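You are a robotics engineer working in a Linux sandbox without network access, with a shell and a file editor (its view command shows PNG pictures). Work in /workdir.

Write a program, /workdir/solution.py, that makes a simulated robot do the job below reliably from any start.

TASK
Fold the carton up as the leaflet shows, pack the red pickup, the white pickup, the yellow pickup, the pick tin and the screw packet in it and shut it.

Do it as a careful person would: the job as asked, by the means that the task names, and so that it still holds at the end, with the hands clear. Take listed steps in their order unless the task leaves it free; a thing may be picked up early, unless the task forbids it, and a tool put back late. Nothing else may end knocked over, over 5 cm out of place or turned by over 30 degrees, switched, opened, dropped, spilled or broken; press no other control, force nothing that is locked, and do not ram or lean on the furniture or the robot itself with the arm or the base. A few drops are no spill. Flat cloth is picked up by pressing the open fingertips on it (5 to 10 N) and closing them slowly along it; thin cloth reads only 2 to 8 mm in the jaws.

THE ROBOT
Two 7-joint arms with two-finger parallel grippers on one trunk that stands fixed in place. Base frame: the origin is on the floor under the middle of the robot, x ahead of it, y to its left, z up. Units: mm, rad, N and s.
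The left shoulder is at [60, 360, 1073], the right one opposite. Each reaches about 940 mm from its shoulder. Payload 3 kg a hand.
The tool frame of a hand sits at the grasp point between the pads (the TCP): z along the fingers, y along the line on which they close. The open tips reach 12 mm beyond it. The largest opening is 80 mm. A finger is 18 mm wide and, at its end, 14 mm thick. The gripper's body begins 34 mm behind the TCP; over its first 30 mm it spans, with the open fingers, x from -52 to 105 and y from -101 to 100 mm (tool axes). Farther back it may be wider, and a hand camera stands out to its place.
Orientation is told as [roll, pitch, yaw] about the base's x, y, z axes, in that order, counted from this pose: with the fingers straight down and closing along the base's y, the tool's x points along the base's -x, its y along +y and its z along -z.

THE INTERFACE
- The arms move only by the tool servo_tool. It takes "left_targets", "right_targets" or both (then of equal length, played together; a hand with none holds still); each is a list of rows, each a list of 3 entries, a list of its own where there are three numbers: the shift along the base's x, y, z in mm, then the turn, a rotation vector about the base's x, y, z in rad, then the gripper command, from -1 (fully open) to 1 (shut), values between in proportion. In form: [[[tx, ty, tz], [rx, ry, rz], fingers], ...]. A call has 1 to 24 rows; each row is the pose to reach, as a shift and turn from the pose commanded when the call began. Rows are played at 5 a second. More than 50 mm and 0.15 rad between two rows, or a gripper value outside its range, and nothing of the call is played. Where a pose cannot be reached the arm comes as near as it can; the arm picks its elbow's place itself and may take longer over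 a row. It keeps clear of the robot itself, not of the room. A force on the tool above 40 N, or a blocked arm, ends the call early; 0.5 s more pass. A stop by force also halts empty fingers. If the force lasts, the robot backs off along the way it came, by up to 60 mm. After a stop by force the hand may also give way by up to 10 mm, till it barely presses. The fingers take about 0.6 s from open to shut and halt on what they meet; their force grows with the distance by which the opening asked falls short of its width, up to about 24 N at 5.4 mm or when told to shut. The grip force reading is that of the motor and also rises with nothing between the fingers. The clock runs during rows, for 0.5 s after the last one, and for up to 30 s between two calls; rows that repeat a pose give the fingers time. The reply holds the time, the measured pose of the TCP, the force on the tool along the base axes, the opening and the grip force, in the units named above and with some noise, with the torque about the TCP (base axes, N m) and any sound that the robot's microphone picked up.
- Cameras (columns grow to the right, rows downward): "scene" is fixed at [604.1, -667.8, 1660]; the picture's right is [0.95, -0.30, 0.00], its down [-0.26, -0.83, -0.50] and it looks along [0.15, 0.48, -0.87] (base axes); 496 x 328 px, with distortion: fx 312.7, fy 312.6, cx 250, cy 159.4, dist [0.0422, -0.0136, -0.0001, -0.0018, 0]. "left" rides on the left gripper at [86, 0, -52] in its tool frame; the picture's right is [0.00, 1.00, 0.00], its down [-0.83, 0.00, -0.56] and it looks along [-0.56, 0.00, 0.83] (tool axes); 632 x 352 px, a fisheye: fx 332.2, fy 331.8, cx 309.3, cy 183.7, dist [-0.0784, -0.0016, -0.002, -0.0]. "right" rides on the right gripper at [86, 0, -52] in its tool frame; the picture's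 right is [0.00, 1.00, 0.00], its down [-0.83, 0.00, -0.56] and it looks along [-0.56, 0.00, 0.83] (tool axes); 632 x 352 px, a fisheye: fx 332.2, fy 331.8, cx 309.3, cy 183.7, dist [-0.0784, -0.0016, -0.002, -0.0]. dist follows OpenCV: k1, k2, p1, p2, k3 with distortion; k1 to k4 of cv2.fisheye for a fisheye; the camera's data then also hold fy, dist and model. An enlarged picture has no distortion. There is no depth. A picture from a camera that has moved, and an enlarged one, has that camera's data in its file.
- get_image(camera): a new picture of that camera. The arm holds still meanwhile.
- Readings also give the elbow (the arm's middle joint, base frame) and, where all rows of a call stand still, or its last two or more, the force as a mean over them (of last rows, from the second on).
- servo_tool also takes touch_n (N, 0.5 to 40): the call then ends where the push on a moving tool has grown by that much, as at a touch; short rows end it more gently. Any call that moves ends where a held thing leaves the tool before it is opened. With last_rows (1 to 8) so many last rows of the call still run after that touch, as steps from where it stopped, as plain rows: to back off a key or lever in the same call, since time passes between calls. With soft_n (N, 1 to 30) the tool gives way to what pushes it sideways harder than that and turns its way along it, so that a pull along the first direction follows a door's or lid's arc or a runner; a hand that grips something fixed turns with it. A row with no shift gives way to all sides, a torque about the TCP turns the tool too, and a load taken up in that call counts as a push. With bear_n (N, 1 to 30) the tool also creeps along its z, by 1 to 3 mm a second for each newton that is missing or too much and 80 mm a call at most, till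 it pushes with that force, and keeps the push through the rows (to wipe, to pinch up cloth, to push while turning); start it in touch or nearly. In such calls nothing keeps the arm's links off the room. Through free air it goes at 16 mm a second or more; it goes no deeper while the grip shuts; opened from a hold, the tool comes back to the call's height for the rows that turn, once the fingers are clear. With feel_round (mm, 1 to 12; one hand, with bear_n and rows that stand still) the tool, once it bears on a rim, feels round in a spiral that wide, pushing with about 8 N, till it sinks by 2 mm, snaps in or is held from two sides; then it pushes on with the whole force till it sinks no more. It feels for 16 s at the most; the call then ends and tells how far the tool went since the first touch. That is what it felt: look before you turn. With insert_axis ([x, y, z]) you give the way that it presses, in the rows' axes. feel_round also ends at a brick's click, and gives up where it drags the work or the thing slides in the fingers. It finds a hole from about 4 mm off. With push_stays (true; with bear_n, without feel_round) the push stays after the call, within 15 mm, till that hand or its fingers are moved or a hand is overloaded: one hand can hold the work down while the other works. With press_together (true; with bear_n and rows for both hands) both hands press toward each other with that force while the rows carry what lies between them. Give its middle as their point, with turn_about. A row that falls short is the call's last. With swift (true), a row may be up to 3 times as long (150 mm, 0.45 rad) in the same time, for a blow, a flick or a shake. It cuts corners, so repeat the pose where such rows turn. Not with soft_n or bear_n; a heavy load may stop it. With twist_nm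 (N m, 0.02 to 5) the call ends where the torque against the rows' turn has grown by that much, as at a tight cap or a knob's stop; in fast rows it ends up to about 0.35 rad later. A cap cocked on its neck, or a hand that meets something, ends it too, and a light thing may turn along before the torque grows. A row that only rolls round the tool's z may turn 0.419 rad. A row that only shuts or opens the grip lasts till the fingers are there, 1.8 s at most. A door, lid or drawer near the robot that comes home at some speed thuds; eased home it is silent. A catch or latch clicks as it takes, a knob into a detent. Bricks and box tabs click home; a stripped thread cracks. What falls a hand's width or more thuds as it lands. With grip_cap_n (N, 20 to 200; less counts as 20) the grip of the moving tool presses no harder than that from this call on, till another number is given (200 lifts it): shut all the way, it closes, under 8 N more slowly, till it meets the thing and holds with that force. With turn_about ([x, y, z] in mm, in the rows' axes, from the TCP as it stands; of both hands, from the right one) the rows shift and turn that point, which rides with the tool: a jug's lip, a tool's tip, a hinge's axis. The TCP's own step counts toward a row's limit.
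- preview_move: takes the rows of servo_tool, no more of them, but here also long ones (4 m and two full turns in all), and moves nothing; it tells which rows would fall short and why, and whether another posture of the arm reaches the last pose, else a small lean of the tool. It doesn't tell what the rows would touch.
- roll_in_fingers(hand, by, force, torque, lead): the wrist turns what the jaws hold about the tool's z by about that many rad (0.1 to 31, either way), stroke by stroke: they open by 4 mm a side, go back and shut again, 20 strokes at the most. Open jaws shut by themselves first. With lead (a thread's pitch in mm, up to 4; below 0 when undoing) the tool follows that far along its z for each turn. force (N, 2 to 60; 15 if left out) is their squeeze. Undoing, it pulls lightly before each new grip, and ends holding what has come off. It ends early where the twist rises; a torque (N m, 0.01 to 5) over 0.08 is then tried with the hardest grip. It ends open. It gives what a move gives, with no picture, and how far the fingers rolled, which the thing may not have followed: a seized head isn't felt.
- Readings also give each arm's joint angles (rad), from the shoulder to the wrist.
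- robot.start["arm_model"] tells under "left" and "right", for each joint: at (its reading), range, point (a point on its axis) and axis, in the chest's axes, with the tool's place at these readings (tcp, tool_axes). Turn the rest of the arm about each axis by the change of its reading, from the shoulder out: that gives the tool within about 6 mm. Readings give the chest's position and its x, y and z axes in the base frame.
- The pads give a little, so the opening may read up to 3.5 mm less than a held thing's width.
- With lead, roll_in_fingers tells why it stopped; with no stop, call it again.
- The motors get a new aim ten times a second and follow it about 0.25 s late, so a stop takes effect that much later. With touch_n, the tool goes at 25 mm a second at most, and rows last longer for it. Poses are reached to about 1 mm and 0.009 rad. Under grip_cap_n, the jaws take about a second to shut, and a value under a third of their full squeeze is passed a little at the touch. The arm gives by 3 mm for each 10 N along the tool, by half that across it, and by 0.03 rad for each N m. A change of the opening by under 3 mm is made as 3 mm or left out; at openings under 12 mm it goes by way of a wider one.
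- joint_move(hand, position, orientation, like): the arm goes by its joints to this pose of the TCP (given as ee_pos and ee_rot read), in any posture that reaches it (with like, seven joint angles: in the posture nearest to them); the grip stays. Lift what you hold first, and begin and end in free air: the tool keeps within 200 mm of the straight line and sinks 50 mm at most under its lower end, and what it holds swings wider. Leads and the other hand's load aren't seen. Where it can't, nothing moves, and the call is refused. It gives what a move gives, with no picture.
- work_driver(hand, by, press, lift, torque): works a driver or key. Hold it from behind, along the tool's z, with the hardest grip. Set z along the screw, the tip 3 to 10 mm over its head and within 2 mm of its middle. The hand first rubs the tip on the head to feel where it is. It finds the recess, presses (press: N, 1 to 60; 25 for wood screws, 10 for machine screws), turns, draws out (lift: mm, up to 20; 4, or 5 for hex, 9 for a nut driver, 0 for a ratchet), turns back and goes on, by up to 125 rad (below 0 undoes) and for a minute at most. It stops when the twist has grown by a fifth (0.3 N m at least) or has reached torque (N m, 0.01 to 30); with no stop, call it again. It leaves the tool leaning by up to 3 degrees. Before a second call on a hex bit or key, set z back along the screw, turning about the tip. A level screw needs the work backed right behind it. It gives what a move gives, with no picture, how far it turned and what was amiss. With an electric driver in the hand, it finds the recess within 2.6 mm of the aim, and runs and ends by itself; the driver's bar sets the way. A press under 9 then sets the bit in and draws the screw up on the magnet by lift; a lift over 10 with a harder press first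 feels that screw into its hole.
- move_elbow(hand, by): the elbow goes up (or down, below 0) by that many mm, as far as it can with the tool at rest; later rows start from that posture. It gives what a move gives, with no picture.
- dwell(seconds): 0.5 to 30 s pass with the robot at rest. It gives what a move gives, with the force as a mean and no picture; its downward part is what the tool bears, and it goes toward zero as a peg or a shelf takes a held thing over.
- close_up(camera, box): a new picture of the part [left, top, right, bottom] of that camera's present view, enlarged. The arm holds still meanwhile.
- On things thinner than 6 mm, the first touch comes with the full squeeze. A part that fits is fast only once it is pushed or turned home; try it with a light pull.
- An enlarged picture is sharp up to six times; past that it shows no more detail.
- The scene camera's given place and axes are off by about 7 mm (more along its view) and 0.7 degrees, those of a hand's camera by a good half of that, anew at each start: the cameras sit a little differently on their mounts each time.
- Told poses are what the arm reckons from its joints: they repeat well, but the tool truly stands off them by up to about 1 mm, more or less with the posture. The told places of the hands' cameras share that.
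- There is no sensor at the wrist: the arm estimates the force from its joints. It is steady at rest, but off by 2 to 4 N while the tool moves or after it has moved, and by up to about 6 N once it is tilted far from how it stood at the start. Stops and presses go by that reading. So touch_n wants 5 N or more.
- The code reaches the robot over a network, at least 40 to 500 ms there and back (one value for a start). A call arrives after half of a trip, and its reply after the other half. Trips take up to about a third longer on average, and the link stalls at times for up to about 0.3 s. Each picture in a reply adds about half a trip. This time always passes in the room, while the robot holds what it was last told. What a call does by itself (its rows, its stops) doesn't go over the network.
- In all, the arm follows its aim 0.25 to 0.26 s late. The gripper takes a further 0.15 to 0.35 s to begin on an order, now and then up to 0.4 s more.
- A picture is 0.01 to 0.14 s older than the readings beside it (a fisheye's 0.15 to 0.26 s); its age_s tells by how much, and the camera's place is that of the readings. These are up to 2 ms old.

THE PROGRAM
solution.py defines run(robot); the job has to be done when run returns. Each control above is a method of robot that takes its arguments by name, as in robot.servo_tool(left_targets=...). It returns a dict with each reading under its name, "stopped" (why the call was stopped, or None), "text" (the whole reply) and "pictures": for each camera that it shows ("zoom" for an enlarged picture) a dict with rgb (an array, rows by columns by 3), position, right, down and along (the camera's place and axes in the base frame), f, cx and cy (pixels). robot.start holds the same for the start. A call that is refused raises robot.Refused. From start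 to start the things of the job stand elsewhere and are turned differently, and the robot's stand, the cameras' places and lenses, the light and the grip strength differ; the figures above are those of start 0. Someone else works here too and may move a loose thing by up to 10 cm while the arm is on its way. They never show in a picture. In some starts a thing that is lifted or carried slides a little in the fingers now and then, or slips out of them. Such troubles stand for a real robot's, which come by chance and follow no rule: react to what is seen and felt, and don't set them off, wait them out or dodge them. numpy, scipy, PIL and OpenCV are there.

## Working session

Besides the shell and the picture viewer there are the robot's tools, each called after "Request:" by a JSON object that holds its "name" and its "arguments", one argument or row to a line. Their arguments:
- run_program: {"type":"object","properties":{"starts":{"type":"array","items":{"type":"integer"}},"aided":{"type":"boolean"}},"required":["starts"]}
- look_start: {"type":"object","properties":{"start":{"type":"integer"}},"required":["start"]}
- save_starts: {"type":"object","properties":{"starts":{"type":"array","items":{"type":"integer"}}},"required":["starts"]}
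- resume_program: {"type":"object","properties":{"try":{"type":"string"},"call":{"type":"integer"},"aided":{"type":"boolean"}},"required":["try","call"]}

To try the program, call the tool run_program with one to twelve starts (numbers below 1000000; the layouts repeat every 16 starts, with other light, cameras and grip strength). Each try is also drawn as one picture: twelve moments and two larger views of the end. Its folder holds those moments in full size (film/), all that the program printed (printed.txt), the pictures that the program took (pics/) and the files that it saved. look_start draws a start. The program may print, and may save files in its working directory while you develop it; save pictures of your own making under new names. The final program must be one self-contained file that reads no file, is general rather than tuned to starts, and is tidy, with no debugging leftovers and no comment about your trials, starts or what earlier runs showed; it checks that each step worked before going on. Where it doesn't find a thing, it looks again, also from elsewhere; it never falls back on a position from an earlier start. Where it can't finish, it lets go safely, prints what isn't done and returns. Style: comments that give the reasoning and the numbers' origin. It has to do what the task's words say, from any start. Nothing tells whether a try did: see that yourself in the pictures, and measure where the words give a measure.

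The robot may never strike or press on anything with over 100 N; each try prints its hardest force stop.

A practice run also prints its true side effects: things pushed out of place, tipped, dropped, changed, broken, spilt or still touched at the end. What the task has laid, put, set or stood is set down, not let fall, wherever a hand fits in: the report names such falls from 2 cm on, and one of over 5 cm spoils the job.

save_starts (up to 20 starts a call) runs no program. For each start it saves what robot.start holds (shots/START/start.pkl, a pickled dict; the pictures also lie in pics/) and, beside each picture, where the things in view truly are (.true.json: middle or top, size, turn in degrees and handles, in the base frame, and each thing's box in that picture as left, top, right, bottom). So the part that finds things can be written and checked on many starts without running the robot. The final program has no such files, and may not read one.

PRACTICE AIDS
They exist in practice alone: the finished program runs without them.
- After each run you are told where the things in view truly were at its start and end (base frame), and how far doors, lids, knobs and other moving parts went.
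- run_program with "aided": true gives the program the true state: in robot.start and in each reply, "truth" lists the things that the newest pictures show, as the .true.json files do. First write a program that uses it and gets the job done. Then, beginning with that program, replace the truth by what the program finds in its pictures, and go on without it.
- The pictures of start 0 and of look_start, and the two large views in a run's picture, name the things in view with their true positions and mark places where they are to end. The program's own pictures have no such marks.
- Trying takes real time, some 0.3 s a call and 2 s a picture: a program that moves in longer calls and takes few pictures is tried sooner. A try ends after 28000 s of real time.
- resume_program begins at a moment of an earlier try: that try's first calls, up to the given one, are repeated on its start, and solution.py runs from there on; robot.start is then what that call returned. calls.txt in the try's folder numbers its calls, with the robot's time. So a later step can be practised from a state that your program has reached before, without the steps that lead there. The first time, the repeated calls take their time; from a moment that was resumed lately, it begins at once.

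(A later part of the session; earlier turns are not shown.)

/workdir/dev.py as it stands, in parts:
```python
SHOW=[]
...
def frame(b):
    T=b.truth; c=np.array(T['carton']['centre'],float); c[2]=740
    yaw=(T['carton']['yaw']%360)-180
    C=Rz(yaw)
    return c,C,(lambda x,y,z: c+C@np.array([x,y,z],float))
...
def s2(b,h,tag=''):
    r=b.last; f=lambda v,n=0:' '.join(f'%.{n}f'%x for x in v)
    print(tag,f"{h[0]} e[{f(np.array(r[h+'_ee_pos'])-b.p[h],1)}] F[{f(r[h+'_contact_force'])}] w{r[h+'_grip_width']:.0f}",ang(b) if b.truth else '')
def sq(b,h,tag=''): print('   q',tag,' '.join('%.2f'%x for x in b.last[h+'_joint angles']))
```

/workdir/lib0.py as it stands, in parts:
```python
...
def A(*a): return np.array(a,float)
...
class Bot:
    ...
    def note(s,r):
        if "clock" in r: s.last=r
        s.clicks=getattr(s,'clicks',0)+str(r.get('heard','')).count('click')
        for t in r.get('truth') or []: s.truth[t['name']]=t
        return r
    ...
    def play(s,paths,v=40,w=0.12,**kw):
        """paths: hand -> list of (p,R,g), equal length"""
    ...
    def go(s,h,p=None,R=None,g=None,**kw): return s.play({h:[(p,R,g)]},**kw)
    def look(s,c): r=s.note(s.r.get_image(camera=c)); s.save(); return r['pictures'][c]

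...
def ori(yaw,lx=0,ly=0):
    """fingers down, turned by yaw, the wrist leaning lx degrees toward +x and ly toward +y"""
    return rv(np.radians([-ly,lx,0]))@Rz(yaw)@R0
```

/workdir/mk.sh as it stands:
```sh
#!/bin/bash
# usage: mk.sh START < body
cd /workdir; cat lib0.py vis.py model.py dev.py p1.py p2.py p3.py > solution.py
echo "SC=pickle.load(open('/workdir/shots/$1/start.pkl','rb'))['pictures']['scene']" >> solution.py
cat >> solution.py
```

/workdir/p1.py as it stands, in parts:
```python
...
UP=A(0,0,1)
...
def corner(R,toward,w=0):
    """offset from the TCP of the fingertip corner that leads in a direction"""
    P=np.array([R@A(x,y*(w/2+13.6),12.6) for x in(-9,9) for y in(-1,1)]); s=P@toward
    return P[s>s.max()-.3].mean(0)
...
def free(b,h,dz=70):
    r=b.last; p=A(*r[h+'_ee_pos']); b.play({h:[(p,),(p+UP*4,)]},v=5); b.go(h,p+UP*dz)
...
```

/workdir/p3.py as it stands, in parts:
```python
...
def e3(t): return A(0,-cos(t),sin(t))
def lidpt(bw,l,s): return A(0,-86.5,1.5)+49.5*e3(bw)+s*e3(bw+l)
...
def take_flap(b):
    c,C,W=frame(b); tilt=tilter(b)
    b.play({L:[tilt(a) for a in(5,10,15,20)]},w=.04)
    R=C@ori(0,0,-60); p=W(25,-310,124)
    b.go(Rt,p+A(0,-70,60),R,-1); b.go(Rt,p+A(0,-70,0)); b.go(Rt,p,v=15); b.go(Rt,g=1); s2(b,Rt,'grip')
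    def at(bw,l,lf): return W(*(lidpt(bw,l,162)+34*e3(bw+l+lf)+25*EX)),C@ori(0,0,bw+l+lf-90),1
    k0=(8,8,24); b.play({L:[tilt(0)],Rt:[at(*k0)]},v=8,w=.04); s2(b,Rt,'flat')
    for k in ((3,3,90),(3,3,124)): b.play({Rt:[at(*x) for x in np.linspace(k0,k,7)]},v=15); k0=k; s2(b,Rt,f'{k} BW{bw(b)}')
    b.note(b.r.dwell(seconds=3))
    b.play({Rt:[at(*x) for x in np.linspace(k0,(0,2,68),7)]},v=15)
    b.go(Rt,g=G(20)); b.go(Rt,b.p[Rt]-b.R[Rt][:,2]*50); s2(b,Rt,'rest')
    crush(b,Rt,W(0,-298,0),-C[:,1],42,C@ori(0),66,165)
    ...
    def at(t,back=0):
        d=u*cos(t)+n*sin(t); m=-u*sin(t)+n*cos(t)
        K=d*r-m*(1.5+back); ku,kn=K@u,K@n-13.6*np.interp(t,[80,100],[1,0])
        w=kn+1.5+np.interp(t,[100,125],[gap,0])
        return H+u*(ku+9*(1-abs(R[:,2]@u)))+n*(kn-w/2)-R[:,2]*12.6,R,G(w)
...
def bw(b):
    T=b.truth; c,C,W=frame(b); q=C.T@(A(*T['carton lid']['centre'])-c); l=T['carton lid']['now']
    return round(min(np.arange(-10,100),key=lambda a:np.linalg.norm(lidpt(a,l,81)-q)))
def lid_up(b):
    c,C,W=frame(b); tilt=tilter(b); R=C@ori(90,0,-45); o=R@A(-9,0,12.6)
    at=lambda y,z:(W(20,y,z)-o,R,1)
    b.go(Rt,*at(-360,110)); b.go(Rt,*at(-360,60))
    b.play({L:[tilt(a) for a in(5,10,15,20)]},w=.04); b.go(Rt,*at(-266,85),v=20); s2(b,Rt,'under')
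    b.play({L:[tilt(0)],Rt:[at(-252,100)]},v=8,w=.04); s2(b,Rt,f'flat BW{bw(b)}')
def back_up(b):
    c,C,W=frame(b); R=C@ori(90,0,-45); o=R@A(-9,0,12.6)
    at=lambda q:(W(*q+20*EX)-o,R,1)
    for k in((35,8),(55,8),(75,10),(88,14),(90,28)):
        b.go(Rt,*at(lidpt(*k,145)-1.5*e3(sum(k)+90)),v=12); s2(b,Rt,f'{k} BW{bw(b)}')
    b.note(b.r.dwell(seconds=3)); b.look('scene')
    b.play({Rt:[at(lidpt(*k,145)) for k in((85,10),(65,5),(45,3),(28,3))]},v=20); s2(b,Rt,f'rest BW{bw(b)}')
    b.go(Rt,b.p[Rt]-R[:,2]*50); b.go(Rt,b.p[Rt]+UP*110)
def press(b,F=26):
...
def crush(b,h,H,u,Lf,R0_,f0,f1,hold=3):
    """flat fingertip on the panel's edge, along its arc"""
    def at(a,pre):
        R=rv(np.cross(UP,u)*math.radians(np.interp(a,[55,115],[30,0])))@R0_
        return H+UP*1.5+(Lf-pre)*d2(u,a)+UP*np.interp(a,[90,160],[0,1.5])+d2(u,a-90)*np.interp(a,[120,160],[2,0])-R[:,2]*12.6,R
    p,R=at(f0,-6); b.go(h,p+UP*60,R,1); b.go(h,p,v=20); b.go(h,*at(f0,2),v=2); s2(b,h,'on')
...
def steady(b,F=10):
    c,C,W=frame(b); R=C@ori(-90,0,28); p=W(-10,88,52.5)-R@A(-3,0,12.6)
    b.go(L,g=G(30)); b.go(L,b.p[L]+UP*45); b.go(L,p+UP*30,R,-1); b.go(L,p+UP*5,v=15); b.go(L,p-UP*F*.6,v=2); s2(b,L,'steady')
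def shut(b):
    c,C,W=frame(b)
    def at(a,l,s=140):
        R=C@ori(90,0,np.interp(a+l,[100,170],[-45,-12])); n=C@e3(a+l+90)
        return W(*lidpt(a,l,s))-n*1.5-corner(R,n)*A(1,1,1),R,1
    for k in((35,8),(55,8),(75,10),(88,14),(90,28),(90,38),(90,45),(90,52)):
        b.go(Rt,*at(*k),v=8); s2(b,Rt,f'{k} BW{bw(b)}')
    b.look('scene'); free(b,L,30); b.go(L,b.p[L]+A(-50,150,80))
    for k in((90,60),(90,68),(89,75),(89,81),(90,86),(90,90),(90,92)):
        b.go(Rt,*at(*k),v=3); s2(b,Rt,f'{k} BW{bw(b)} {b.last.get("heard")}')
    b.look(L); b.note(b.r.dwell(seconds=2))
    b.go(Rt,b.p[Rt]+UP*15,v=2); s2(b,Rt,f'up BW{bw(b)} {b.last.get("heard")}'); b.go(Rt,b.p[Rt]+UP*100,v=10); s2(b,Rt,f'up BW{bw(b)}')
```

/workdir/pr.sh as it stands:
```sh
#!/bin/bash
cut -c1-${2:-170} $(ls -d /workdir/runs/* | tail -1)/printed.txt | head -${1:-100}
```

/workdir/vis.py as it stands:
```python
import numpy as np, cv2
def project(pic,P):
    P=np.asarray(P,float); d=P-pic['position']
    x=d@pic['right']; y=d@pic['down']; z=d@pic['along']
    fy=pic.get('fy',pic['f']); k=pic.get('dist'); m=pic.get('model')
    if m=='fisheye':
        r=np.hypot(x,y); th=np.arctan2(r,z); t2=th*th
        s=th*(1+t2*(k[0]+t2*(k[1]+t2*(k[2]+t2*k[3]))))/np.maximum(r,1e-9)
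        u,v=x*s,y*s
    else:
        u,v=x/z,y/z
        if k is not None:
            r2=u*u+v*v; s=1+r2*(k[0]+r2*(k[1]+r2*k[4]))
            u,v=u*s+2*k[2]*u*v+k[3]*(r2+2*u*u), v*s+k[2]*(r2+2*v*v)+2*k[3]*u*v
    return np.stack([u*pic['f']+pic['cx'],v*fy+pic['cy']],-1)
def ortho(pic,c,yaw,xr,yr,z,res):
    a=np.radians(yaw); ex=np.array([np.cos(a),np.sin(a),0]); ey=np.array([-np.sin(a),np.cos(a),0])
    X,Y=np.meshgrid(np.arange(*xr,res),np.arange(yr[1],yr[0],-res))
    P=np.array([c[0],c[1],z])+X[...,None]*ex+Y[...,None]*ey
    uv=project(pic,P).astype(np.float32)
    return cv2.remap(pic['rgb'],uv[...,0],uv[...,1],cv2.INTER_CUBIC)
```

```bash
cd /workdir; ./pr.sh 26 130; sed -n '183,250p' runs/049_start15/calls.txt | awk '{printf "%s:%s:%s ",$1,$2,substr($4,1,3)}'
```

```text
state from 048_start15
slid l e[0.0 0.3 0.5] F[3 0 1] w9 LLW=58 LF=-1 RLW=58 | 614 -205 742 y165 t0
on r e[-0.3 -0.8 2.2] F[2 -2 5] w0 LLW=57 LF=-1 RLW=58 | 615 -205 742 y165 t0
90 r e[0.4 -1.4 4.9] F[4 -4 8] w0 LLW=82 LF=-1 RLW=58 | 614 -204 742 y165 t0
120 r e[-0.2 -1.0 5.2] F[0 -1 11] w0 LLW=109 LF=-1 RLW=58 | 614 -204 742 y165 t0
160 r e[-1.5 -0.2 1.5] F[-1 -0 4] w0 LLW=158 RLW=58 | 615 -205 742 y165 t0
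dw r e[-1.2 0.1 1.4] F[-1 0 4] w0 LLW=158 RLW=58 | 615 -205 742 y165 t0
rest r e[-1.2 0.5 -0.1] F[-0 -0 -2] w0 LLW=91 RLW=58 | 615 -205 742 y165 t0
slid l e[0.9 0.1 0.5] F[-0 2 3] w9 LLW=91 RLW=58 | 650 -197 742 y180 t0
on r e[-1.6 0.4 0.8] F[-2 2 5] w0 LLW=91 RLW=55 | 651 -197 742 y-180 t0
90 r e[-1.6 0.1 2.9] F[-8 -1 8] w0 LLW=91 RLW=73 | 653 -195 742 y-178 t0
120 r e[1.1 1.0 6.2] F[-3 -0 15] w0 LLW=91 RLW=104 | 653 -195 742 y-178 t0
160 r e[0.2 0.8 1.9] F[0 0 6] w0 LLW=91 RLW=157 | 650 -197 742 y-180 t0
dw r e[0.3 0.8 1.1] F[-1 2 5] w0 LLW=91 RLW=158 | 650 -197 742 y-180 t0
rest r e[-0.9 0.7 -0.3] F[-0 -1 -3] w0 LLW=91 RLW=90 | 650 -197 742 y-180 t0
grip r e[-0.9 1.0 -0.3] F[-1 -0 1] w3 LLW=90 LF=15 RLW=72 | 650 -191 769 y180 t19
flat r e[-0.9 0.9 -0.1] F[-1 3 2] w3 LLW=90 L=9 LF=22 RLW=72 | 650 -198 742 y180 t0
(3, 3, 90) BW2 r e[-0.5 -0.3 0.1] F[0 -3 0] w3 LLW=90 L=5 LF=88 RLW=72 | 650 -196 742 y-180 t0
(3, 3, 124) BW2 r e[-0.1 -0.8 0.3] F[-1 -2 -2] w3 LLW=90 L=5 LF=123 RLW=72 | 650 -196 742 y-180 t0
rest r e[-1.2 0.8 -0.4] F[2 -2 -2] w20 LLW=90 LF=68 RLW=72 | 650 -196 742 y-180 t0
on r e[-0.7 -0.1 0.5] F[-1 -2 3] w0 LLW=90 LF=67 RLW=72 | 650 -196 742 y-180 t0
90 r e[0.1 0.4 2.8] F[-2 -3 6] w0 LLW=90 LF=91 RLW=72 | 650 -196 742 y-180 t0
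120 r e[-0.2 0.7 0.9] F[-0 -0 2] w0 LLW=90 LF=120 RLW=72 | 650 -196 742 y-180 t0
165 r e[-1.0 0.6 0.1] F[-1 -0 4] w0 LLW=90 LF=164 RLW=72 | 650 -197 742 y-180 t0
dw r e[-0.9 0.6 0.1] F[-0 -0 4] w0 LLW=90 LF=164 RLW=72 | 650 -197 742 y-180 t0
rest r e[-0.8 0.8 -0.4] F[-0 1 -1] w0 LLW=90 LF=94 RLW=72 | 650 -197 742 y-180 t0
183:381.4:ser 184:382.3:ser 185:382.5:get 186:385.1:ser 187:386.6:ser 188:388.1:ser 189:390.8:ser 190:393.4:ser 191:396.1:ser 192:399.8:dwe 193:403.0:ser 194:404.1:ser 195:406.1:ser 196:407.4:ser 197:407.6:get 198:410.0:ser 199:411.3:ser 200:412.9:ser 201:415.6:ser 202:418.1:ser 203:420.8:ser 204:424.5:dwe 205:427.0:ser 206:428.2:ser 207:431.2:ser 208:435.2:ser 209:436.3:ser 210:438.1:ser 211:440.1:ser 212:442.6:ser 213:445.9:ser 214:448.0:ser 215:451.7:dwe 216:455.0:ser 217:456.3:ser 218:457.5:ser 219:458.9:ser 220:460.2:ser 221:461.7:ser 222:463.4:ser 223:466.1:ser 224:468.9:ser 225:472.6:dwe 226:475.1:ser 227:476.1:ser 228:476.3:get 229:480.1:ser 230:481.3:ser 231:484.5:ser 232:486.2:ser 233:488.8:ser 234:490.1:ser 235:491.2:ser 236:494.8:ser 237:495.9:ser 238:497.8:ser 239:499.7:ser 240:502.2:ser 241:504.8:ser 242:506.9:ser 243:508.8:ser 244:510.3:ser 245:511.6:ser 246:512.9:ser 247:513.1:get 248:514.3:ser 249:515.3:ser 250:517.0:ser 
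```

```bash
cd /workdir
python3 - <<'E'
s=open('p3.py').read()
s=s.replace("""    b.play({L:[tilt(a) for a in(5,10,15,20)]},w=.04)
    R=C@ori(0,0,-60); p=W(25,-310,124)
    b.go(Rt,p+A(0,-70,60),R,-1); b.go(Rt,p+A(0,-70,0));""","""    R=C@ori(0,0,-60); p=W(25,-310,124)
    b.go(Rt,p+A(0,-70,60),R,-1)
    b.play({L:[tilt(a) for a in(5,10,15,20)]},w=.04)
    b.go(Rt,p+A(0,-70,0));""")
s=s.replace("    for k in((35,8),(55,8),(75,10),(88,14),(90,28),(90,38)","    p,R,g=at(28,3); b.go(Rt,p-R[:,2]*50,R,g)\n    for k in((28,3),(35,8),(55,8),(75,10),(88,14),(90,28),(90,38)")
s=s.replace("b.go(Rt,b.p[Rt]-R[:,2]*50); b.go(Rt,b.p[Rt]+UP*110)","b.go(Rt,b.p[Rt]-R[:,2]*50)")
open('p3.py','w').write(s)
E
./mk.sh 15 <<'E'
def run(robot):
    b=Bot(robot); SHOW[:]=['RLW','LLW','LF','L']
    take_flap(b); sq(b,Rt)
    lid_up(b); back_up(b); steady(b); shut(b); b.look('scene')
E
python3 dry.py 49 206 | head
```

```text
dry ok 66 calls 105 s
```

Request:
{"name": "resume_program", "arguments": {
  "try": "049_start15",
  "call": 206,
  "aided": true
}}

```text
start 15: the program crashed; ended at 535 s after 50 calls; force stops 1, the hardest at 44 N; side effects: px box roll is still touched; px box lid is still touched; picture: runs/050_start15/film.png
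truly, at the start (base frame, mm): carton middle [699.0, -320.0, 741.0], turned 163.0 degrees; red pickup middle [829.0, 22.0, 758.0], turned -86.0 degrees; carton inside top [699.0, -321.0, 743.0], turned 163.0 degrees; white pickup middle [771.0, 15.0, 758.0], turned -95.0 degrees; yellow pickup middle [713.0, 7.0, 758.0], turned -88.0 degrees; pick tin middle [640.0, 54.0, 757.0], turned -80.0 degrees; screw packet middle [639.0, -26.0, 757.0], turned -96.0 degrees; grey t-shirt middle [715.0, 306.0, 781.0], its own corners (two of the hem, then the upper outer ends) [[579.0, 350.0, 742.0], [715.0, 324.0, 741.0], [629.0, 229.0, 743.0], [645.0, 384.0, 741.0]], the middle of its top edge [854.0, 297.0, 749.0], 13% lying open; packing board middle [724.0, 13.0, 744.0], turned -90.0 degrees; carton right back ear middle [560.0, -393.0, 741.0], turned to 0.0 degrees (shut 90.0, open 0.0); carton right side middle [593.0, -287.0, 741.0], turned to 0.0 degrees (shut 90.0, open 0.0); carton right lid wing middle [538.0, -501.0, 741.0], turned to 0.0 degrees (shut 90.0, open 0.0); carton right front ear middle [626.0, -179.0, 741.0], turned to -0.0 degrees (shut 90.0, open 0.0); carton back wall middle [666.0, -426.0, 741.0], turned to -0.0 degrees (shut 90.0, open 0.0); carton inner wall middle [748.0, -160.0, 741.0], turned to 0.0 degrees (shut 90.0, open 0.0); carton lid middle [635.0, -527.0, 741.0], turned to -0.0 degrees (shut 90.0, open 0.0)
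truly, at the end (base frame, mm): carton middle [651.0, -194.0, 743.0], turned 179.0 degrees; red pickup middle [829.0, 22.0, 758.0], turned -86.0 degrees; white pickup middle [771.0, 15.0, 758.0], turned -95.0 degrees; yellow pickup middle [713.0, 7.0, 758.0], turned -88.0 degrees; pick tin middle [640.0, 54.0, 757.0], turned -80.0 degrees; screw packet middle [639.0, -26.0, 757.0], turned -96.0 degrees; carton wall top middle [652.0, -110.0, 791.0], turned to 85.9 degrees (shut 90.0, open 0.0); carton front wall middle [652.0, -107.0, 766.0], turned to 90.5 degrees (shut 90.0, open 0.0); carton inner wall middle [652.0, -114.0, 767.0], turned to 93.2 degrees (shut 90.0, open 0.0); carton lid flap middle [651.0, -153.0, 898.0], turned to 93.8 degrees (shut 90.0, open 0.0); carton lid middle [650.0, -222.0, 854.0], turned to 41.1 degrees (shut 90.0, open 0.0); carton right front ear middle [594.0, -109.0, 767.0], turned to 90.4 degrees (shut 90.0, open 0.0); carton left lid wing middle [732.0, -208.0, 843.0], turned to 90.4 degrees (shut 90.0, open 0.0); carton right lid wing middle [565.0, -205.0, 843.0], turned to 79.7 degrees (shut 90.0, open 0.0); carton right side middle [564.0, -192.0, 768.0], turned to 89.0 degrees (shut 90.0, open 0.0); carton left side middle [737.0, -195.0, 768.0], turned to 91.1 degrees (shut 90.0, open 0.0)
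truly, parts that move: carton right back ear turns from 90 (shut) to 0 (open) degrees: 0 at the start, 0 to 92.9 on the way, 92.8 at the end; carton right side turns from 90 (shut) to 0 (open) degrees: 0 at the start, 0 to 90.4 on the way, 89 at the end; carton right lid wing turns from 90 (shut) to 0 (open) degrees: 0 at the start, 0 to 158.2 on the way, 79.7 at the end; carton right front ear turns from 90 (shut) to 0 (open) degrees: -0 at the start, -0 to 90.4 on the way, 90.4 at the end; carton back wall turns from 90 (shut) to 0 (open) degrees: -0 at the start, -0.1 to -0 on the way, -0 at the end; carton inner wall turns from 90 (shut) to 0 (open) degrees: 0 at the start, 0 to 93.6 on the way, 93.2 at the end; carton lid turns from 90 (shut) to 0 (open) degrees: -0 at the start, -1 to 41.3 on the way, 41.1 at the end; carton wall top turns from 90 (shut) to 0 (open) degrees: 87.7 at the start, 85.9 to 87.7 on the way, 85.9 at the end
 -196 741 y-180 t0
(3, 3, 124) BW2 r e[-0.7 -0.5 0.3] F[-1 -3 -2] w3 LLW=90 L=5 LF=123 RLW=90 | 650 -196 741 y-180 t0
rest r e[-0.8 0.1 -0.1] F[2 -2 -3] w20 LLW=90 LF=67 RLW=90 | 650 -196 741 y-180 t0
on r e[-0.4 -0.4 0.2] F[-1 -1 3] w0 LLW=90 LF=67 RLW=90 | 650 -197 742 y-180 t0
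90 r e[-0.5 0.0 2.6] F[-2 -3 7] w0 LLW=90 LF=90 RLW=90 | 650 -196 742 y-180 t0
120 r e[-0.2 0.4 0.7] F[-1 0 3] w0 LLW=90 LF=120 RLW=90 | 650 -197 742 y-180 t0
165 r e[-0.8 0.8 0.3] F[-1 -0 3] w0 LLW=90 LF=164 RLW=90 | 650 -197 742 y-180 t0
dw r e[-0.9 0.6 0.6] F[-1 -0 3] w0 LLW=90 LF=164 RLW=90 | 650 -197 742 y-180 t0
rest r e[-1.4 0.3 -0.6] F[0 -0 -2] w0 LLW=90 LF=94 RLW=90 | 650 -197 742 y-180 t0
   q  -0.81 0.57 0.63 2.02 -0.51 0.71 0.15
under r e[-1.0 0.8 -0.2] F[-2 -2 0] w0 LLW=90 LF=94 RLW=90 | 650 -191 770 y-180 t19
flat BW24 r e[-1.2 0.4 -0.1] F[0 -3 -3] w0 LLW=90 L=13 LF=94 RLW=90 | 650 -197 744 y-180 t2
(35, 8) BW32 r e[-0.8 0.7 -0.3] F[-1 -3 -2] w0 LLW=90 L=13 LF=94 RLW=90 | 650 -197 744 y-180 t2
(55, 8) BW52 r e[-1.0 0.8 0.1] F[0 -2 -4] w0 LLW=90 L=13 LF=94 RLW=90 | 650 -197 744 y-180 t2
(75, 10) BW73 r e[-0.7 0.6 -0.5] F[-0 -1 0] w0 LLW=90 L=12 LF=94 RLW=90 | 650 -196 743 y-180 t1
(88, 14) BW91 r e[-0.8 0.5 -0.1] F[-1 -3 1] w0 LLW=90 L=11 LF=94 RLW=90 | 650 -197 742 y-180 t0
(90, 28) BW91 r e[-1.1 0.0 0.0] F[-1 -2 1] w0 LLW=90 L=26 LF=94 RLW=84 | 651 -196 743 y-180 t1
rest BW42 r e[-0.9 0.8 -0.4] F[0 0 1] w0 LLW=90 L=10 LF=94 RLW=84 | 650 -196 742 y-180 t0
steady l e[0.9 0.2 4.7] F[-1 3 10] w80 LLW=90 L=10 LF=94 RLW=84 | 650 -197 741 y-180 t0
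(28, 3) BW42 r e[-0.9 1.5 -0.3] F[0 1 2] w0 LLW=90 L=10 LF=94 RLW=84 | 650 -197 741 y-180 t0
(35, 8) BW42 r e[-0.6 1.4 -0.2] F[-0 -1 -0] w0 LLW=90 L=10 LF=94 RLW=84 | 650 -197 741 y-180 t0
(55, 8) BW53 r e[-0.9 0.3 -0.3] F[-1 1 -2] w0 LLW=90 L=11 LF=94 RLW=84 | 650 -197 741 y-180 t0
(75, 10) BW72 r e[-0.6 0.6 -0.7] F[-1 -3 -0] w0 LLW=90 L=14 LF=94 RLW=84 | 650 -197 741 y-180 t0
(88, 14) BW86 r e[-0.7 0.6 -0.7] F[-1 -3 1] w0 LLW=90 L=17 LF=94 RLW=84 | 650 -197 741 y-180 t0
(90, 28) BW91 r e[-0.3 0.3 -0.5] F[-1 -2 1] w0 LLW=90 L=27 LF=94 RLW=84 | 650 -197 742 y-180 t0
(90, 38) BW91 r e[-0.8 0.5 0.2] F[0 -2 0] w0 LLW=90 L=37 LF=94 RLW=84 | 650 -197 742 y-180 t1
(90, 45) BW91 r e[-0.5 -2.2 4.6] F[-5 -8 13] w0 LLW=90 L=41 LF=94 RLW=81 | 651 -197 743 y-180 t1
   stopped: stopped in row 3 (right hand): the force on the tool passed its limit at 44 N (the readings are from after the stop); the commanded pose is now the measured one
force
```

```bash
cd /workdir; sed -n '220,245p' runs/050_start15/calls.txt | awk '{printf "%s:%s:%s ",$1,$2,substr($4,1,3)}'; sed -i 's/for k in((35,8),(55,8),(75,10),(88,14),(90,28)):/for k in((35,8),(55,8),(75,10),(88,14)):/' p3.py
./mk.sh 15 <<'E'
def run(robot):
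    b=Bot(robot); SHOW[:]=['RLW','LLW','LF','L']
    lid_up(b); back_up(b); steady(b); shut(b); b.look('scene')
E
```

```text
220:460.2:ser 221:461.7:ser 222:463.4:ser 223:466.1:ser 224:468.8:ser 225:472.5:dwe 226:475.0:ser 227:476.1:ser 228:479.9:ser 229:481.0:ser 230:484.1:ser 231:485.8:ser 232:488.3:ser 233:489.7:ser 234:491.6:ser 235:493.7:ser 236:495.4:ser 237:496.9:ser 238:500.6:dwe 239:500.8:get 240:504.6:ser 241:505.8:ser 242:507.0:ser 243:508.1:ser 244:511.6:ser 245:512.8:ser 
```

Request:
{"name": "resume_program", "arguments": {
  "try": "050_start15",
  "call": 228,
  "aided": true
}}

```text
start 15: the program crashed; ended at 546 s after 38 calls; force stops 1, the hardest at 44 N; side effects: px box lid is still touched; picture: runs/051_start15/film.png
truly, at the start (base frame, mm): carton middle [699.0, -320.0, 741.0], turned 163.0 degrees; red pickup middle [829.0, 22.0, 758.0], turned -86.0 degrees; carton inside top [699.0, -321.0, 743.0], turned 163.0 degrees; white pickup middle [771.0, 15.0, 758.0], turned -95.0 degrees; yellow pickup middle [713.0, 7.0, 758.0], turned -88.0 degrees; pick tin middle [640.0, 54.0, 757.0], turned -80.0 degrees; screw packet middle [639.0, -26.0, 757.0], turned -96.0 degrees; grey t-shirt middle [715.0, 306.0, 781.0], its own corners (two of the hem, then the upper outer ends) [[579.0, 350.0, 742.0], [715.0, 324.0, 741.0], [629.0, 229.0, 743.0], [645.0, 384.0, 741.0]], the middle of its top edge [854.0, 297.0, 749.0], 13% lying open; packing board middle [724.0, 13.0, 744.0], turned -90.0 degrees; carton right back ear middle [560.0, -393.0, 741.0], turned to 0.0 degrees (shut 90.0, open 0.0); carton right side middle [593.0, -287.0, 741.0], turned to 0.0 degrees (shut 90.0, open 0.0); carton right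 lid wing middle [538.0, -501.0, 741.0], turned to 0.0 degrees (shut 90.0, open 0.0); carton right front ear middle [626.0, -179.0, 741.0], turned to -0.0 degrees (shut 90.0, open 0.0); carton back wall middle [666.0, -426.0, 741.0], turned to -0.0 degrees (shut 90.0, open 0.0); carton inner wall middle [748.0, -160.0, 741.0], turned to 0.0 degrees (shut 90.0, open 0.0); carton lid middle [635.0, -527.0, 741.0], turned to -0.0 degrees (shut 90.0, open 0.0)
truly, at the end (base frame, mm): carton middle [652.0, -159.0, 742.0], turned 180.0 degrees; red pickup middle [829.0, 22.0, 758.0], turned -86.0 degrees; white pickup middle [771.0, 15.0, 758.0], turned -95.0 degrees; yellow pickup middle [713.0, 7.0, 758.0], turned -88.0 degrees; pick tin middle [640.0, 54.0, 757.0], turned -80.0 degrees; screw packet middle [639.0, -26.0, 757.0], turned -96.0 degrees; carton lid middle [652.0, -166.0, 811.0], turned to 74.9 degrees (shut 90.0, open 0.0); carton wall top middle [653.0, -76.0, 790.0], turned to 95.1 degrees (shut 90.0, open 0.0); carton inner wall middle [653.0, -80.0, 766.0], turned to 84.1 degrees (shut 90.0, open 0.0); carton right lid wing middle [571.0, -158.0, 793.0], turned to 90.4 degrees (shut 90.0, open 0.0); carton front wall middle [653.0, -73.0, 766.0], turned to 89.4 degrees (shut 90.0, open 0.0); carton left lid wing middle [734.0, -159.0, 793.0], turned to 90.4 degrees (shut 90.0, open 0.0); carton right front ear middle [596.0, -75.0, 766.0], turned to 89.6 degrees (shut 90.0, open 0.0); carton right side middle [566.0, -159.0, 766.0], turned to 90.1 degrees (shut 90.0, open 0.0); carton left side middle [738.0, -160.0, 766.0], turned to 91.1 degrees (shut 90.0, open 0.0); carton back wall middle [652.0, -246.0, 766.0], turned to 90.6 degrees (shut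 90.0, open 0.0)
truly, parts that move: carton right back ear turns from 90 (shut) to 0 (open) degrees: 0 at the start, 0 to 92.8 on the way, 92.8 at the end; carton right side turns from 90 (shut) to 0 (open) degrees: 0 at the start, 0 to 90.3 on the way, 90.1 at the end; carton right lid wing turns from 90 (shut) to 0 (open) degrees: 0 at the start, 0 to 90.5 on the way, 90.4 at the end; carton right front ear turns from 90 (shut) to 0 (open) degrees: -0 at the start, -0 to 90 on the way, 89.6 at the end; carton back wall turns from 90 (shut) to 0 (open) degrees: -0 at the start, -0 to 90.6 on the way, 90.6 at the end; carton inner wall turns from 90 (shut) to 0 (open) degrees: 0 at the start, 0 to 93.6 on the way, 84.1 at the end; carton lid turns from 90 (shut) to 0 (open) degrees: -0 at the start, -1 to 74.9 on the way, 74.9 at the end; carton wall top turns from 90 (shut) to 0 (open) degrees: 87.6 at the start, 86.2 to 95.1 on the way, 95.1 at the end
state from 050_start15
under r e[-0.7 0.8 0.2] F[0 0 -0] w0 LLW=90 LF=94 RLW=90 | 650 -191 770 y180 t19
flat BW23 r e[-1.2 -0.1 -0.5] F[-0 -2 -2] w0 LLW=90 L=13 LF=94 RLW=90 | 650 -197 744 y-180 t2
(35, 8) BW32 r e[-0.7 0.3 -0.7] F[1 -2 -1] w0 LLW=90 L=13 LF=94 RLW=90 | 651 -197 744 y-180 t2
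(55, 8) BW52 r e[-0.7 0.8 -0.4] F[-2 -4 0] w0 LLW=90 L=13 LF=94 RLW=90 | 650 -197 744 y-180 t2
(75, 10) BW74 r e[-0.7 0.1 -0.6] F[-0 -2 0] w0 LLW=90 L=12 LF=94 RLW=90 | 651 -197 744 y-180 t1
(88, 14) BW91 r e[-0.7 0.6 -0.3] F[0 -2 2] w0 LLW=90 L=11 LF=94 RLW=90 | 651 -197 742 y-180 t0
rest BW39 r e[-1.0 0.4 -0.1] F[1 0 2] w0 LLW=90 LF=94 RLW=90 | 650 -196 742 y-180 t0
steady l e[0.8 -0.6 4.7] F[-1 2 9] w79 LLW=90 LF=94 RLW=90 | 650 -197 741 y-180 t0
(28, 3) BW38 r e[-0.8 0.7 -0.0] F[-1 0 1] w0 LLW=90 LF=94 RLW=90 | 651 -197 741 y-180 t0
(35, 8) BW42 r e[-0.7 0.2 -0.0] F[-0 0 -1] w0 LLW=90 LF=94 RLW=90 | 651 -197 742 y-180 t0
(55, 8) BW60 r e[-1.0 0.3 -0.5] F[0 -2 0] w0 LLW=90 L=2 LF=94 RLW=90 | 651 -197 742 y-180 t0
(75, 10) BW79 r e[-0.9 -0.0 -0.4] F[1 -2 0] w0 LLW=90 L=5 LF=94 RLW=90 | 651 -197 742 y-180 t0
(88, 14) BW91 r e[-0.7 0.4 -0.1] F[-0 -3 0] w0 LLW=90 L=10 LF=94 RLW=90 | 651 -197 742 y-180 t1
(90, 28) BW92 r e[-1.5 0.4 -0.6] F[0 -2 2] w0 LLW=90 L=26 LF=94 RLW=90 | 651 -197 744 y-180 t2
(90, 38) BW92 r e[-1.2 0.2 -0.0] F[-0 -2 1] w0 LLW=90 L=36 LF=94 RLW=90 | 651 -197 744 y-180 t2
(90, 45) BW91 r e[-0.8 0.2 -0.4] F[-2 -2 2] w0 LLW=90 L=44 LF=94 RLW=90 | 651 -197 743 y-180 t1
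(90, 52) BW91 r e[-0.7 0.2 -0.0] F[-3 -2 2] w0 LLW=90 L=51 LF=94 RLW=90 | 651 -197 742 y-180 t1
(90, 60) BW91 None r e[-0.4 0.4 -0.5] F[-0 -1 3] w0 LLW=90 L=57 LF=94 RLW=90 | 650 -186 741 y180 t0
(90, 68) BW91 None r e[-0.5 0.6 0.2] F[0 -0 2] w0 LLW=90 L=64 LF=94 RLW=90 | 650 -181 741 y180 t0
(89, 75) BW91 None r e[-0.9 1.4 -0.6] F[-1 0 2] w0 LLW=90 L=71 LF=94 RLW=90 | 650 -180 741 y180 t0
(89, 81) BW91 None r e[0.4 0.6 2.1] F[-2 -4 8] w0 LLW=90 L=75 LF=94 RLW=90 | 651 -161 741 y-180 t0
(90, 86) BW91 None r e[1.1 -1.1 15.3] F[-8 -11 35] w0 LLW=90 L=75 LF=94 RLW=90 | 651 -160 741 y-180 t0
   stopped: stopped in row 2 (right hand): the force on the tool passed its limit at 44 N (the readings are from after the stop); the commanded pose is now the measured one
force
```

```bash
cd /workdir
python3 - <<'E'
s=open('p3.py').read()
s=s.replace("    b.look('scene'); free(b,L,30); b.go(L,b.p[L]+A(-50,150,80))\n","")
s=s.replace("np.interp(a+l,[100,170],[-45,-12])","np.interp(a+l,[100,170],[-45,-20])").replace("def at(a,l,s=140)","def at(a,l,s=137)")
s=s.replace("((90,60),(90,68),(89,75),(89,81),(90,86),(90,90),(90,92))","((90,60),(89,68),(87,76),(87,81),(89,86),(90,90),(90,92))")
s=s.replace("    b.look(L); b.note(b.r.dwell(seconds=2))","    b.look(L); b.note(b.r.dwell(seconds=2)); free(b,L,30); b.go(L,b.p[L]+A(0,40,40))")
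s=s.replace("np.interp(a,[90,160],[0,1.5])","np.interp(a,[90,160,178],[0,1.5,2])")
open('p3.py','w').write(s)
E
./mk.sh 15 <<'E'
def run(robot):
    b=Bot(robot); SHOW[:]=['RLW','LLW','LF','L']; c,C,W=frame(b)
    crush(b,Rt,W(0,-298,0),-C[:,1],42,C@ori(0),93,178)
    lid_up(b); back_up(b); steady(b); shut(b); b.look('scene')
E
python3 dry.py 50 227 | head
```

```text
dry ok 52 calls 81 scall 39: clearance (20, 'box', 'finger') L[ 640. -100.  796.] R[ 650. -156.  861.]
call 40: clearance (19, 'box', 'finger') L[ 640. -100.  796.] R[ 650. -152.  848.]
call 41: clearance (8, 'box', 'box') L[ 640. -100.  796.] R[ 650. -148.  836.]
call 42: clearance (-5, 'box', 'box') L[ 640. -100.  796.] R[ 650. -144.  819.]
call 43: clearance (-12, 'box', 'box') L[ 640. -100.  796.] R[ 650. -142.  807.]
call 44: clearance (-14, 'box', 'box') L[ 640. -100.  796.] R[ 650. -142.  803.]
call 47: clearance (-15, 'box', 'box') L[ 640. -100.  800.] R[ 650. -142.  803.]
call 48: clearance (-7, 'box', 'box') L[ 640. -100.  826.] R[ 650. -142.  803.]
call 49: clearance (21, 'box', 'box') L[640. -60. 866.] R[ 650. -142.  803.]
call 51: clearance (24, 'box', 'box') L[640. -60. 866.] R[ 650. -142.  918.]
```

Request:
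{"name": "resume_program", "arguments": {
  "try": "050_start15",
  "call": 227,
  "aided": true
}}

```text
start 15: the program ran to its end; ended at 575 s after 52 calls; force stops 0; side effects: px box lid is still touched; picture: runs/052_start15/film.png
truly, at the start (base frame, mm): carton middle [699.0, -320.0, 741.0], turned 163.0 degrees; red pickup middle [829.0, 22.0, 758.0], turned -86.0 degrees; carton inside top [699.0, -321.0, 743.0], turned 163.0 degrees; white pickup middle [771.0, 15.0, 758.0], turned -95.0 degrees; yellow pickup middle [713.0, 7.0, 758.0], turned -88.0 degrees; pick tin middle [640.0, 54.0, 757.0], turned -80.0 degrees; screw packet middle [639.0, -26.0, 757.0], turned -96.0 degrees; grey t-shirt middle [715.0, 306.0, 781.0], its own corners (two of the hem, then the upper outer ends) [[579.0, 350.0, 742.0], [715.0, 324.0, 741.0], [629.0, 229.0, 743.0], [645.0, 384.0, 741.0]], the middle of its top edge [854.0, 297.0, 749.0], 13% lying open; packing board middle [724.0, 13.0, 744.0], turned -90.0 degrees; carton right back ear middle [560.0, -393.0, 741.0], turned to 0.0 degrees (shut 90.0, open 0.0); carton right side middle [593.0, -287.0, 741.0], turned to 0.0 degrees (shut 90.0, open 0.0); carton right lid wing middle [538.0, -501.0, 741.0], turned to 0.0 degrees (shut 90.0, open 0.0); carton right front ear middle [626.0, -179.0, 741.0], turned to -0.0 degrees (shut 90.0, open 0.0); carton back wall middle [666.0, -426.0, 741.0], turned to -0.0 degrees (shut 90.0, open 0.0); carton inner wall middle [748.0, -160.0, 741.0], turned to 0.0 degrees (shut 90.0, open 0.0); carton lid middle [635.0, -527.0, 741.0], turned to -0.0 degrees (shut 90.0, open 0.0)
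truly, at the end (base frame, mm): carton middle [651.0, -186.0, 741.0], turned -180.0 degrees; red pickup middle [829.0, 22.0, 758.0], turned -86.0 degrees; carton inside top [651.0, -188.0, 743.0], turned -180.0 degrees; white pickup middle [771.0, 15.0, 758.0], turned -95.0 degrees; yellow pickup middle [713.0, 7.0, 758.0], turned -88.0 degrees; pick tin middle [640.0, 54.0, 757.0], turned -80.0 degrees; screw packet middle [639.0, -26.0, 757.0], turned -96.0 degrees; carton lid flap middle [651.0, -227.0, 923.0], turned to 101.5 degrees (shut 90.0, open 0.0); carton wall top middle [650.0, -103.0, 791.0], turned to 86.2 degrees (shut 90.0, open 0.0); carton front wall middle [650.0, -99.0, 766.0], turned to 89.4 degrees (shut 90.0, open 0.0); carton inner wall middle [650.0, -106.0, 767.0], turned to 92.9 degrees (shut 90.0, open 0.0); carton lid middle [651.0, -273.0, 858.0], turned to 56.3 degrees (shut 90.0, open 0.0); carton right lid wing middle [569.0, -254.0, 854.0], turned to 90.3 degrees (shut 90.0, open 0.0); carton left lid wing middle [733.0, -253.0, 854.0], turned to 90.4 degrees (shut 90.0, open 0.0); packing board middle [724.0, 13.0, 744.0], turned -90.0 degrees; carton right side middle [564.0, -187.0, 766.0], turned to 90.0 degrees (shut 90.0, open 0.0)
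truly, parts that move: carton right back ear turns from 90 (shut) to 0 (open) degrees: 0 at the start, 0 to 92.8 on the way, 88.8 at the end; carton right side turns from 90 (shut) to 0 (open) degrees: 0 at the start, 0 to 90.3 on the way, 90 at the end; carton right lid wing turns from 90 (shut) to 0 (open) degrees: 0 at the start, 0 to 90.5 on the way, 90.3 at the end; carton right front ear turns from 90 (shut) to 0 (open) degrees: -0 at the start, -0 to 90 on the way, 89.6 at the end; carton back wall turns from 90 (shut) to 0 (open) degrees: -0 at the start, -0 to 90.1 on the way, 88.5 at the end; carton inner wall turns from 90 (shut) to 0 (open) degrees: 0 at the start, 0 to 93.6 on the way, 92.9 at the end; carton lid turns from 90 (shut) to 0 (open) degrees: -0 at the start, -1 to 91.9 on the way, 56.3 at the end; carton wall top turns from 90 (shut) to 0 (open) degrees: 87.6 at the start, 86.2 to 87.6 on the way, 86.2 at the end
97 742 y-180 t0
under r e[-0.9 1.0 -0.5] F[-1 -1 0] w0 LLW=90 LF=102 RLW=90 | 650 -190 770 y-180 t19
flat BW24 r e[-0.8 0.7 -0.8] F[-0 -3 -2] w0 LLW=90 L=13 LF=102 RLW=90 | 650 -197 744 y-180 t2
(35, 8) BW33 r e[-1.1 -0.0 -0.5] F[1 -2 -2] w0 LLW=90 L=13 LF=102 RLW=90 | 650 -197 744 y-180 t2
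(55, 8) BW52 r e[-1.2 0.4 -0.4] F[-1 -0 0] w0 LLW=90 L=13 LF=102 RLW=90 | 650 -197 744 y-180 t2
(75, 10) BW73 r e[-1.1 0.7 0.4] F[1 -4 0] w0 LLW=90 L=12 LF=102 RLW=90 | 650 -196 744 y-180 t1
(88, 14) BW90 r e[-1.1 0.5 -0.5] F[1 -2 2] w0 LLW=90 L=11 LF=102 RLW=90 | 650 -196 742 y-180 t0
rest BW38 r e[-0.6 1.5 -0.3] F[-2 1 1] w0 LLW=90 LF=102 RLW=90 | 650 -196 742 y-180 t0
steady l e[0.9 -0.2 4.2] F[-1 2 9] w79 LLW=90 LF=102 RLW=90 | 650 -197 741 y-180 t0
(28, 3) BW39 r e[-1.3 1.2 -0.3] F[-0 -2 2] w0 LLW=90 LF=102 RLW=90 | 650 -197 741 y-180 t0
(35, 8) BW42 r e[-0.7 0.7 -0.4] F[-1 -2 -0] w0 LLW=90 LF=102 RLW=90 | 650 -197 741 y-180 t0
(55, 8) BW60 r e[-0.9 1.4 -0.2] F[-1 -1 -0] w0 LLW=90 L=2 LF=102 RLW=90 | 650 -197 741 y-180 t0
(75, 10) BW79 r e[-1.4 0.8 -0.2] F[2 -2 1] w0 LLW=90 L=5 LF=102 RLW=90 | 650 -197 741 y-180 t0
(88, 14) BW91 r e[-0.9 0.3 0.1] F[0 -2 1] w0 LLW=90 L=10 LF=102 RLW=90 | 650 -197 742 y-180 t0
(90, 28) BW91 r e[-1.4 0.1 -0.3] F[1 -3 1] w0 LLW=90 L=26 LF=102 RLW=90 | 651 -197 743 y-180 t1
(90, 38) BW91 r e[-0.7 0.2 0.6] F[-0 0 2] w0 LLW=90 L=36 LF=102 RLW=90 | 651 -197 743 y-180 t1
(90, 45) BW91 r e[-0.6 0.5 0.1] F[-1 -2 3] w0 LLW=90 L=44 LF=102 RLW=90 | 651 -197 743 y-180 t1
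(90, 52) BW91 r e[-1.2 0.4 -0.4] F[-0 -2 -0] w0 LLW=90 L=51 LF=102 RLW=90 | 651 -197 742 y-180 t0
(90, 60) BW91 None r e[-1.1 0.8 -0.5] F[2 -1 4] w0 LLW=90 L=59 LF=102 RLW=90 | 651 -197 742 y-180 t0
(89, 68) BW91 None r e[-0.8 1.2 0.2] F[-1 1 1] w0 LLW=90 L=66 LF=102 RLW=90 | 651 -197 743 y-180 t1
(87, 76) BW91 None r e[-1.0 0.8 -0.4] F[-2 -1 2] w0 LLW=90 L=72 LF=102 RLW=90 | 651 -197 741 y-180 t0
(87, 81) BW91 None r e[-0.9 0.9 0.5] F[-1 0 2] w0 LLW=90 L=77 LF=102 RLW=90 | 651 -197 742 y-180 t0
(89, 86) BW91 None r e[0.2 -0.7 2.5] F[-2 -4 8] w0 LLW=90 L=83 LF=102 RLW=90 | 651 -197 743 y-180 t1
(90, 90) BW90 None r e[1.7 -2.5 7.2] F[-3 -8 18] w0 LLW=90 L=87 LF=102 RLW=90 | 651 -197 746 y-180 t3
(90, 92) BW88 None r e[2.4 -2.9 9.0] F[-2 -9 21] w0 LLW=90 L=89 LF=102 RLW=90 | 651 -196 747 y-180 t4
up BW89 None r e[-0.8 0.5 -0.5] F[-2 -1 -1] w0 LLW=90 L=87 LF=102 RLW=90 | 651 -190 741 y-179 t0
up BW54 r e[-1.1 0.7 -0.2] F[0 -1 -2] w0 LLW=90 L=56 LF=102 RLW=90 | 651 -186 741 y-180 t0
```

```bash
cd /workdir; sed -n '255,280p' runs/052_start15/calls.txt | awk '{printf "%s:%s:%s ",$1,$2,substr($4,1,3)}'; echo; ls runs/052_start15/pics; python3 mont.py 52 '*' ':' 2
```

```text
255:533.5:ser 256:535.6:ser 257:537.3:ser 258:539.8:ser 259:542.4:ser 260:544.4:ser 261:546.2:ser 262:547.5:ser 263:548.8:ser 264:550.1:ser 265:552.3:ser 266:554.8:ser 267:556.5:ser 268:558.2:ser 269:560.1:ser 270:561.9:ser 271:563.0:ser 272:563.2:get 273:566.0:dwe 274:567.2:ser 275:568.3:ser 276:569.4:ser 277:571.7:ser 278:574.4:ser 279:574.6:get 
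305_scene.json
305_scene.png
331_left.json
331_left.png
338_scene.json
338_scene.png
runs/052_start15 3
```

View /workdir/v/a.png

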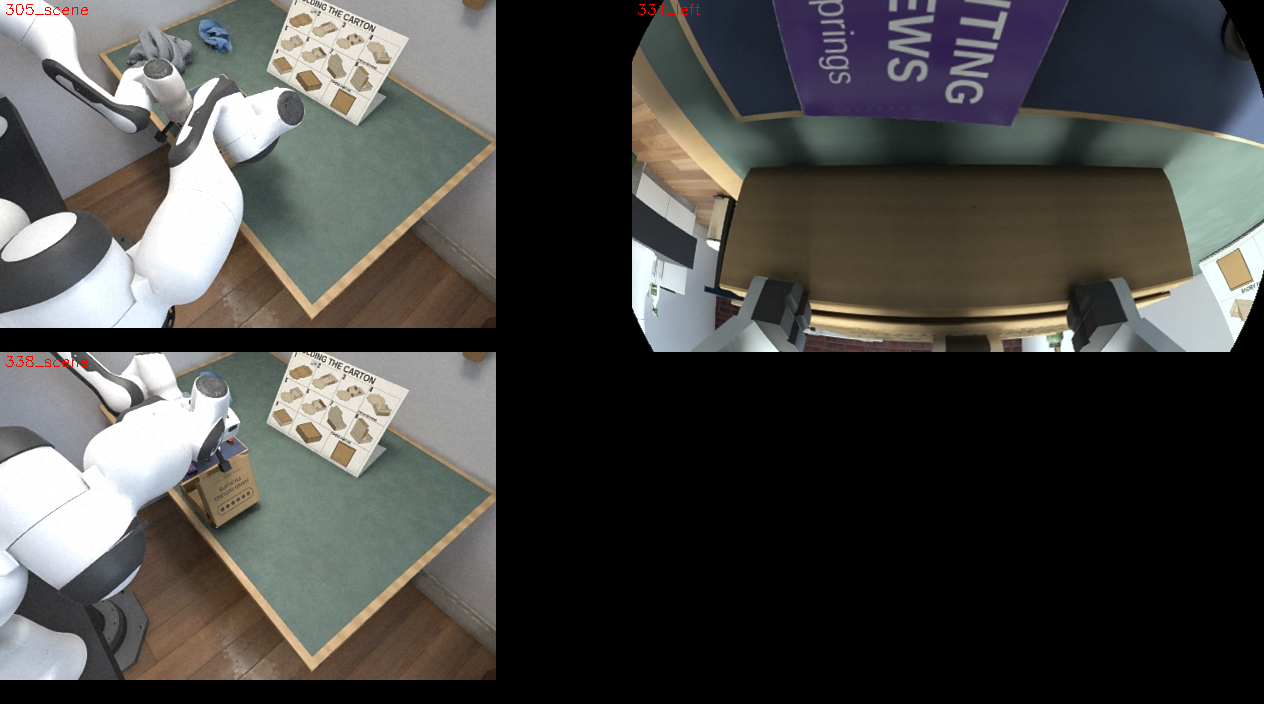

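```bash
cd /workdir; ./mk.sh 15 <<'E'
def run(robot):
    b=Bot(robot); SHOW[:]=['RLW','LLW','LF','L','BW']; c,C,W=frame(b); b.bear=1
    free(b,L,5); b.go(L,W(-10,160,75),C@ori(-90,0,20)); b.look(L)
    def at(a,l,s=137):
        R=C@ori(90,0,-20); n=C@e3(a+l+90)
        return W(*lidpt(a,l,s))-n*1.5-corner(R,n)*A(1,1,1),R,1
    for k in((89,86),(90,89),(90,91),(90,93),(90,95)):
        b.go(Rt,*at(*k),v=2); s2(b,Rt,f'{k} BW{bw(b)} {b.last.get("heard")}')
    b.look(L); b.note(b.r.dwell(seconds=2)); b.look('scene')
    for z in (10,6,10,10):
        b.go(Rt,b.p[Rt]+UP*z,v=2); s2(b,Rt,f'up BW{bw(b)} {b.last.get("heard")}')
    b.look(L)
E
python3 dry.py 52 268 | head
```

```text
dry ok 17 calls 16 scall 1: clearance (5, 'box', 'box') L[642. -99. 804.] R[ 650. -148.  836.]
call 2: clearance (4, 'box', 'box') L[642. -99. 805.] R[ 650. -148.  836.]
call 3: clearance (25, 'box', 'box') L[641. -37. 815.] R[ 650. -148.  836.]
```

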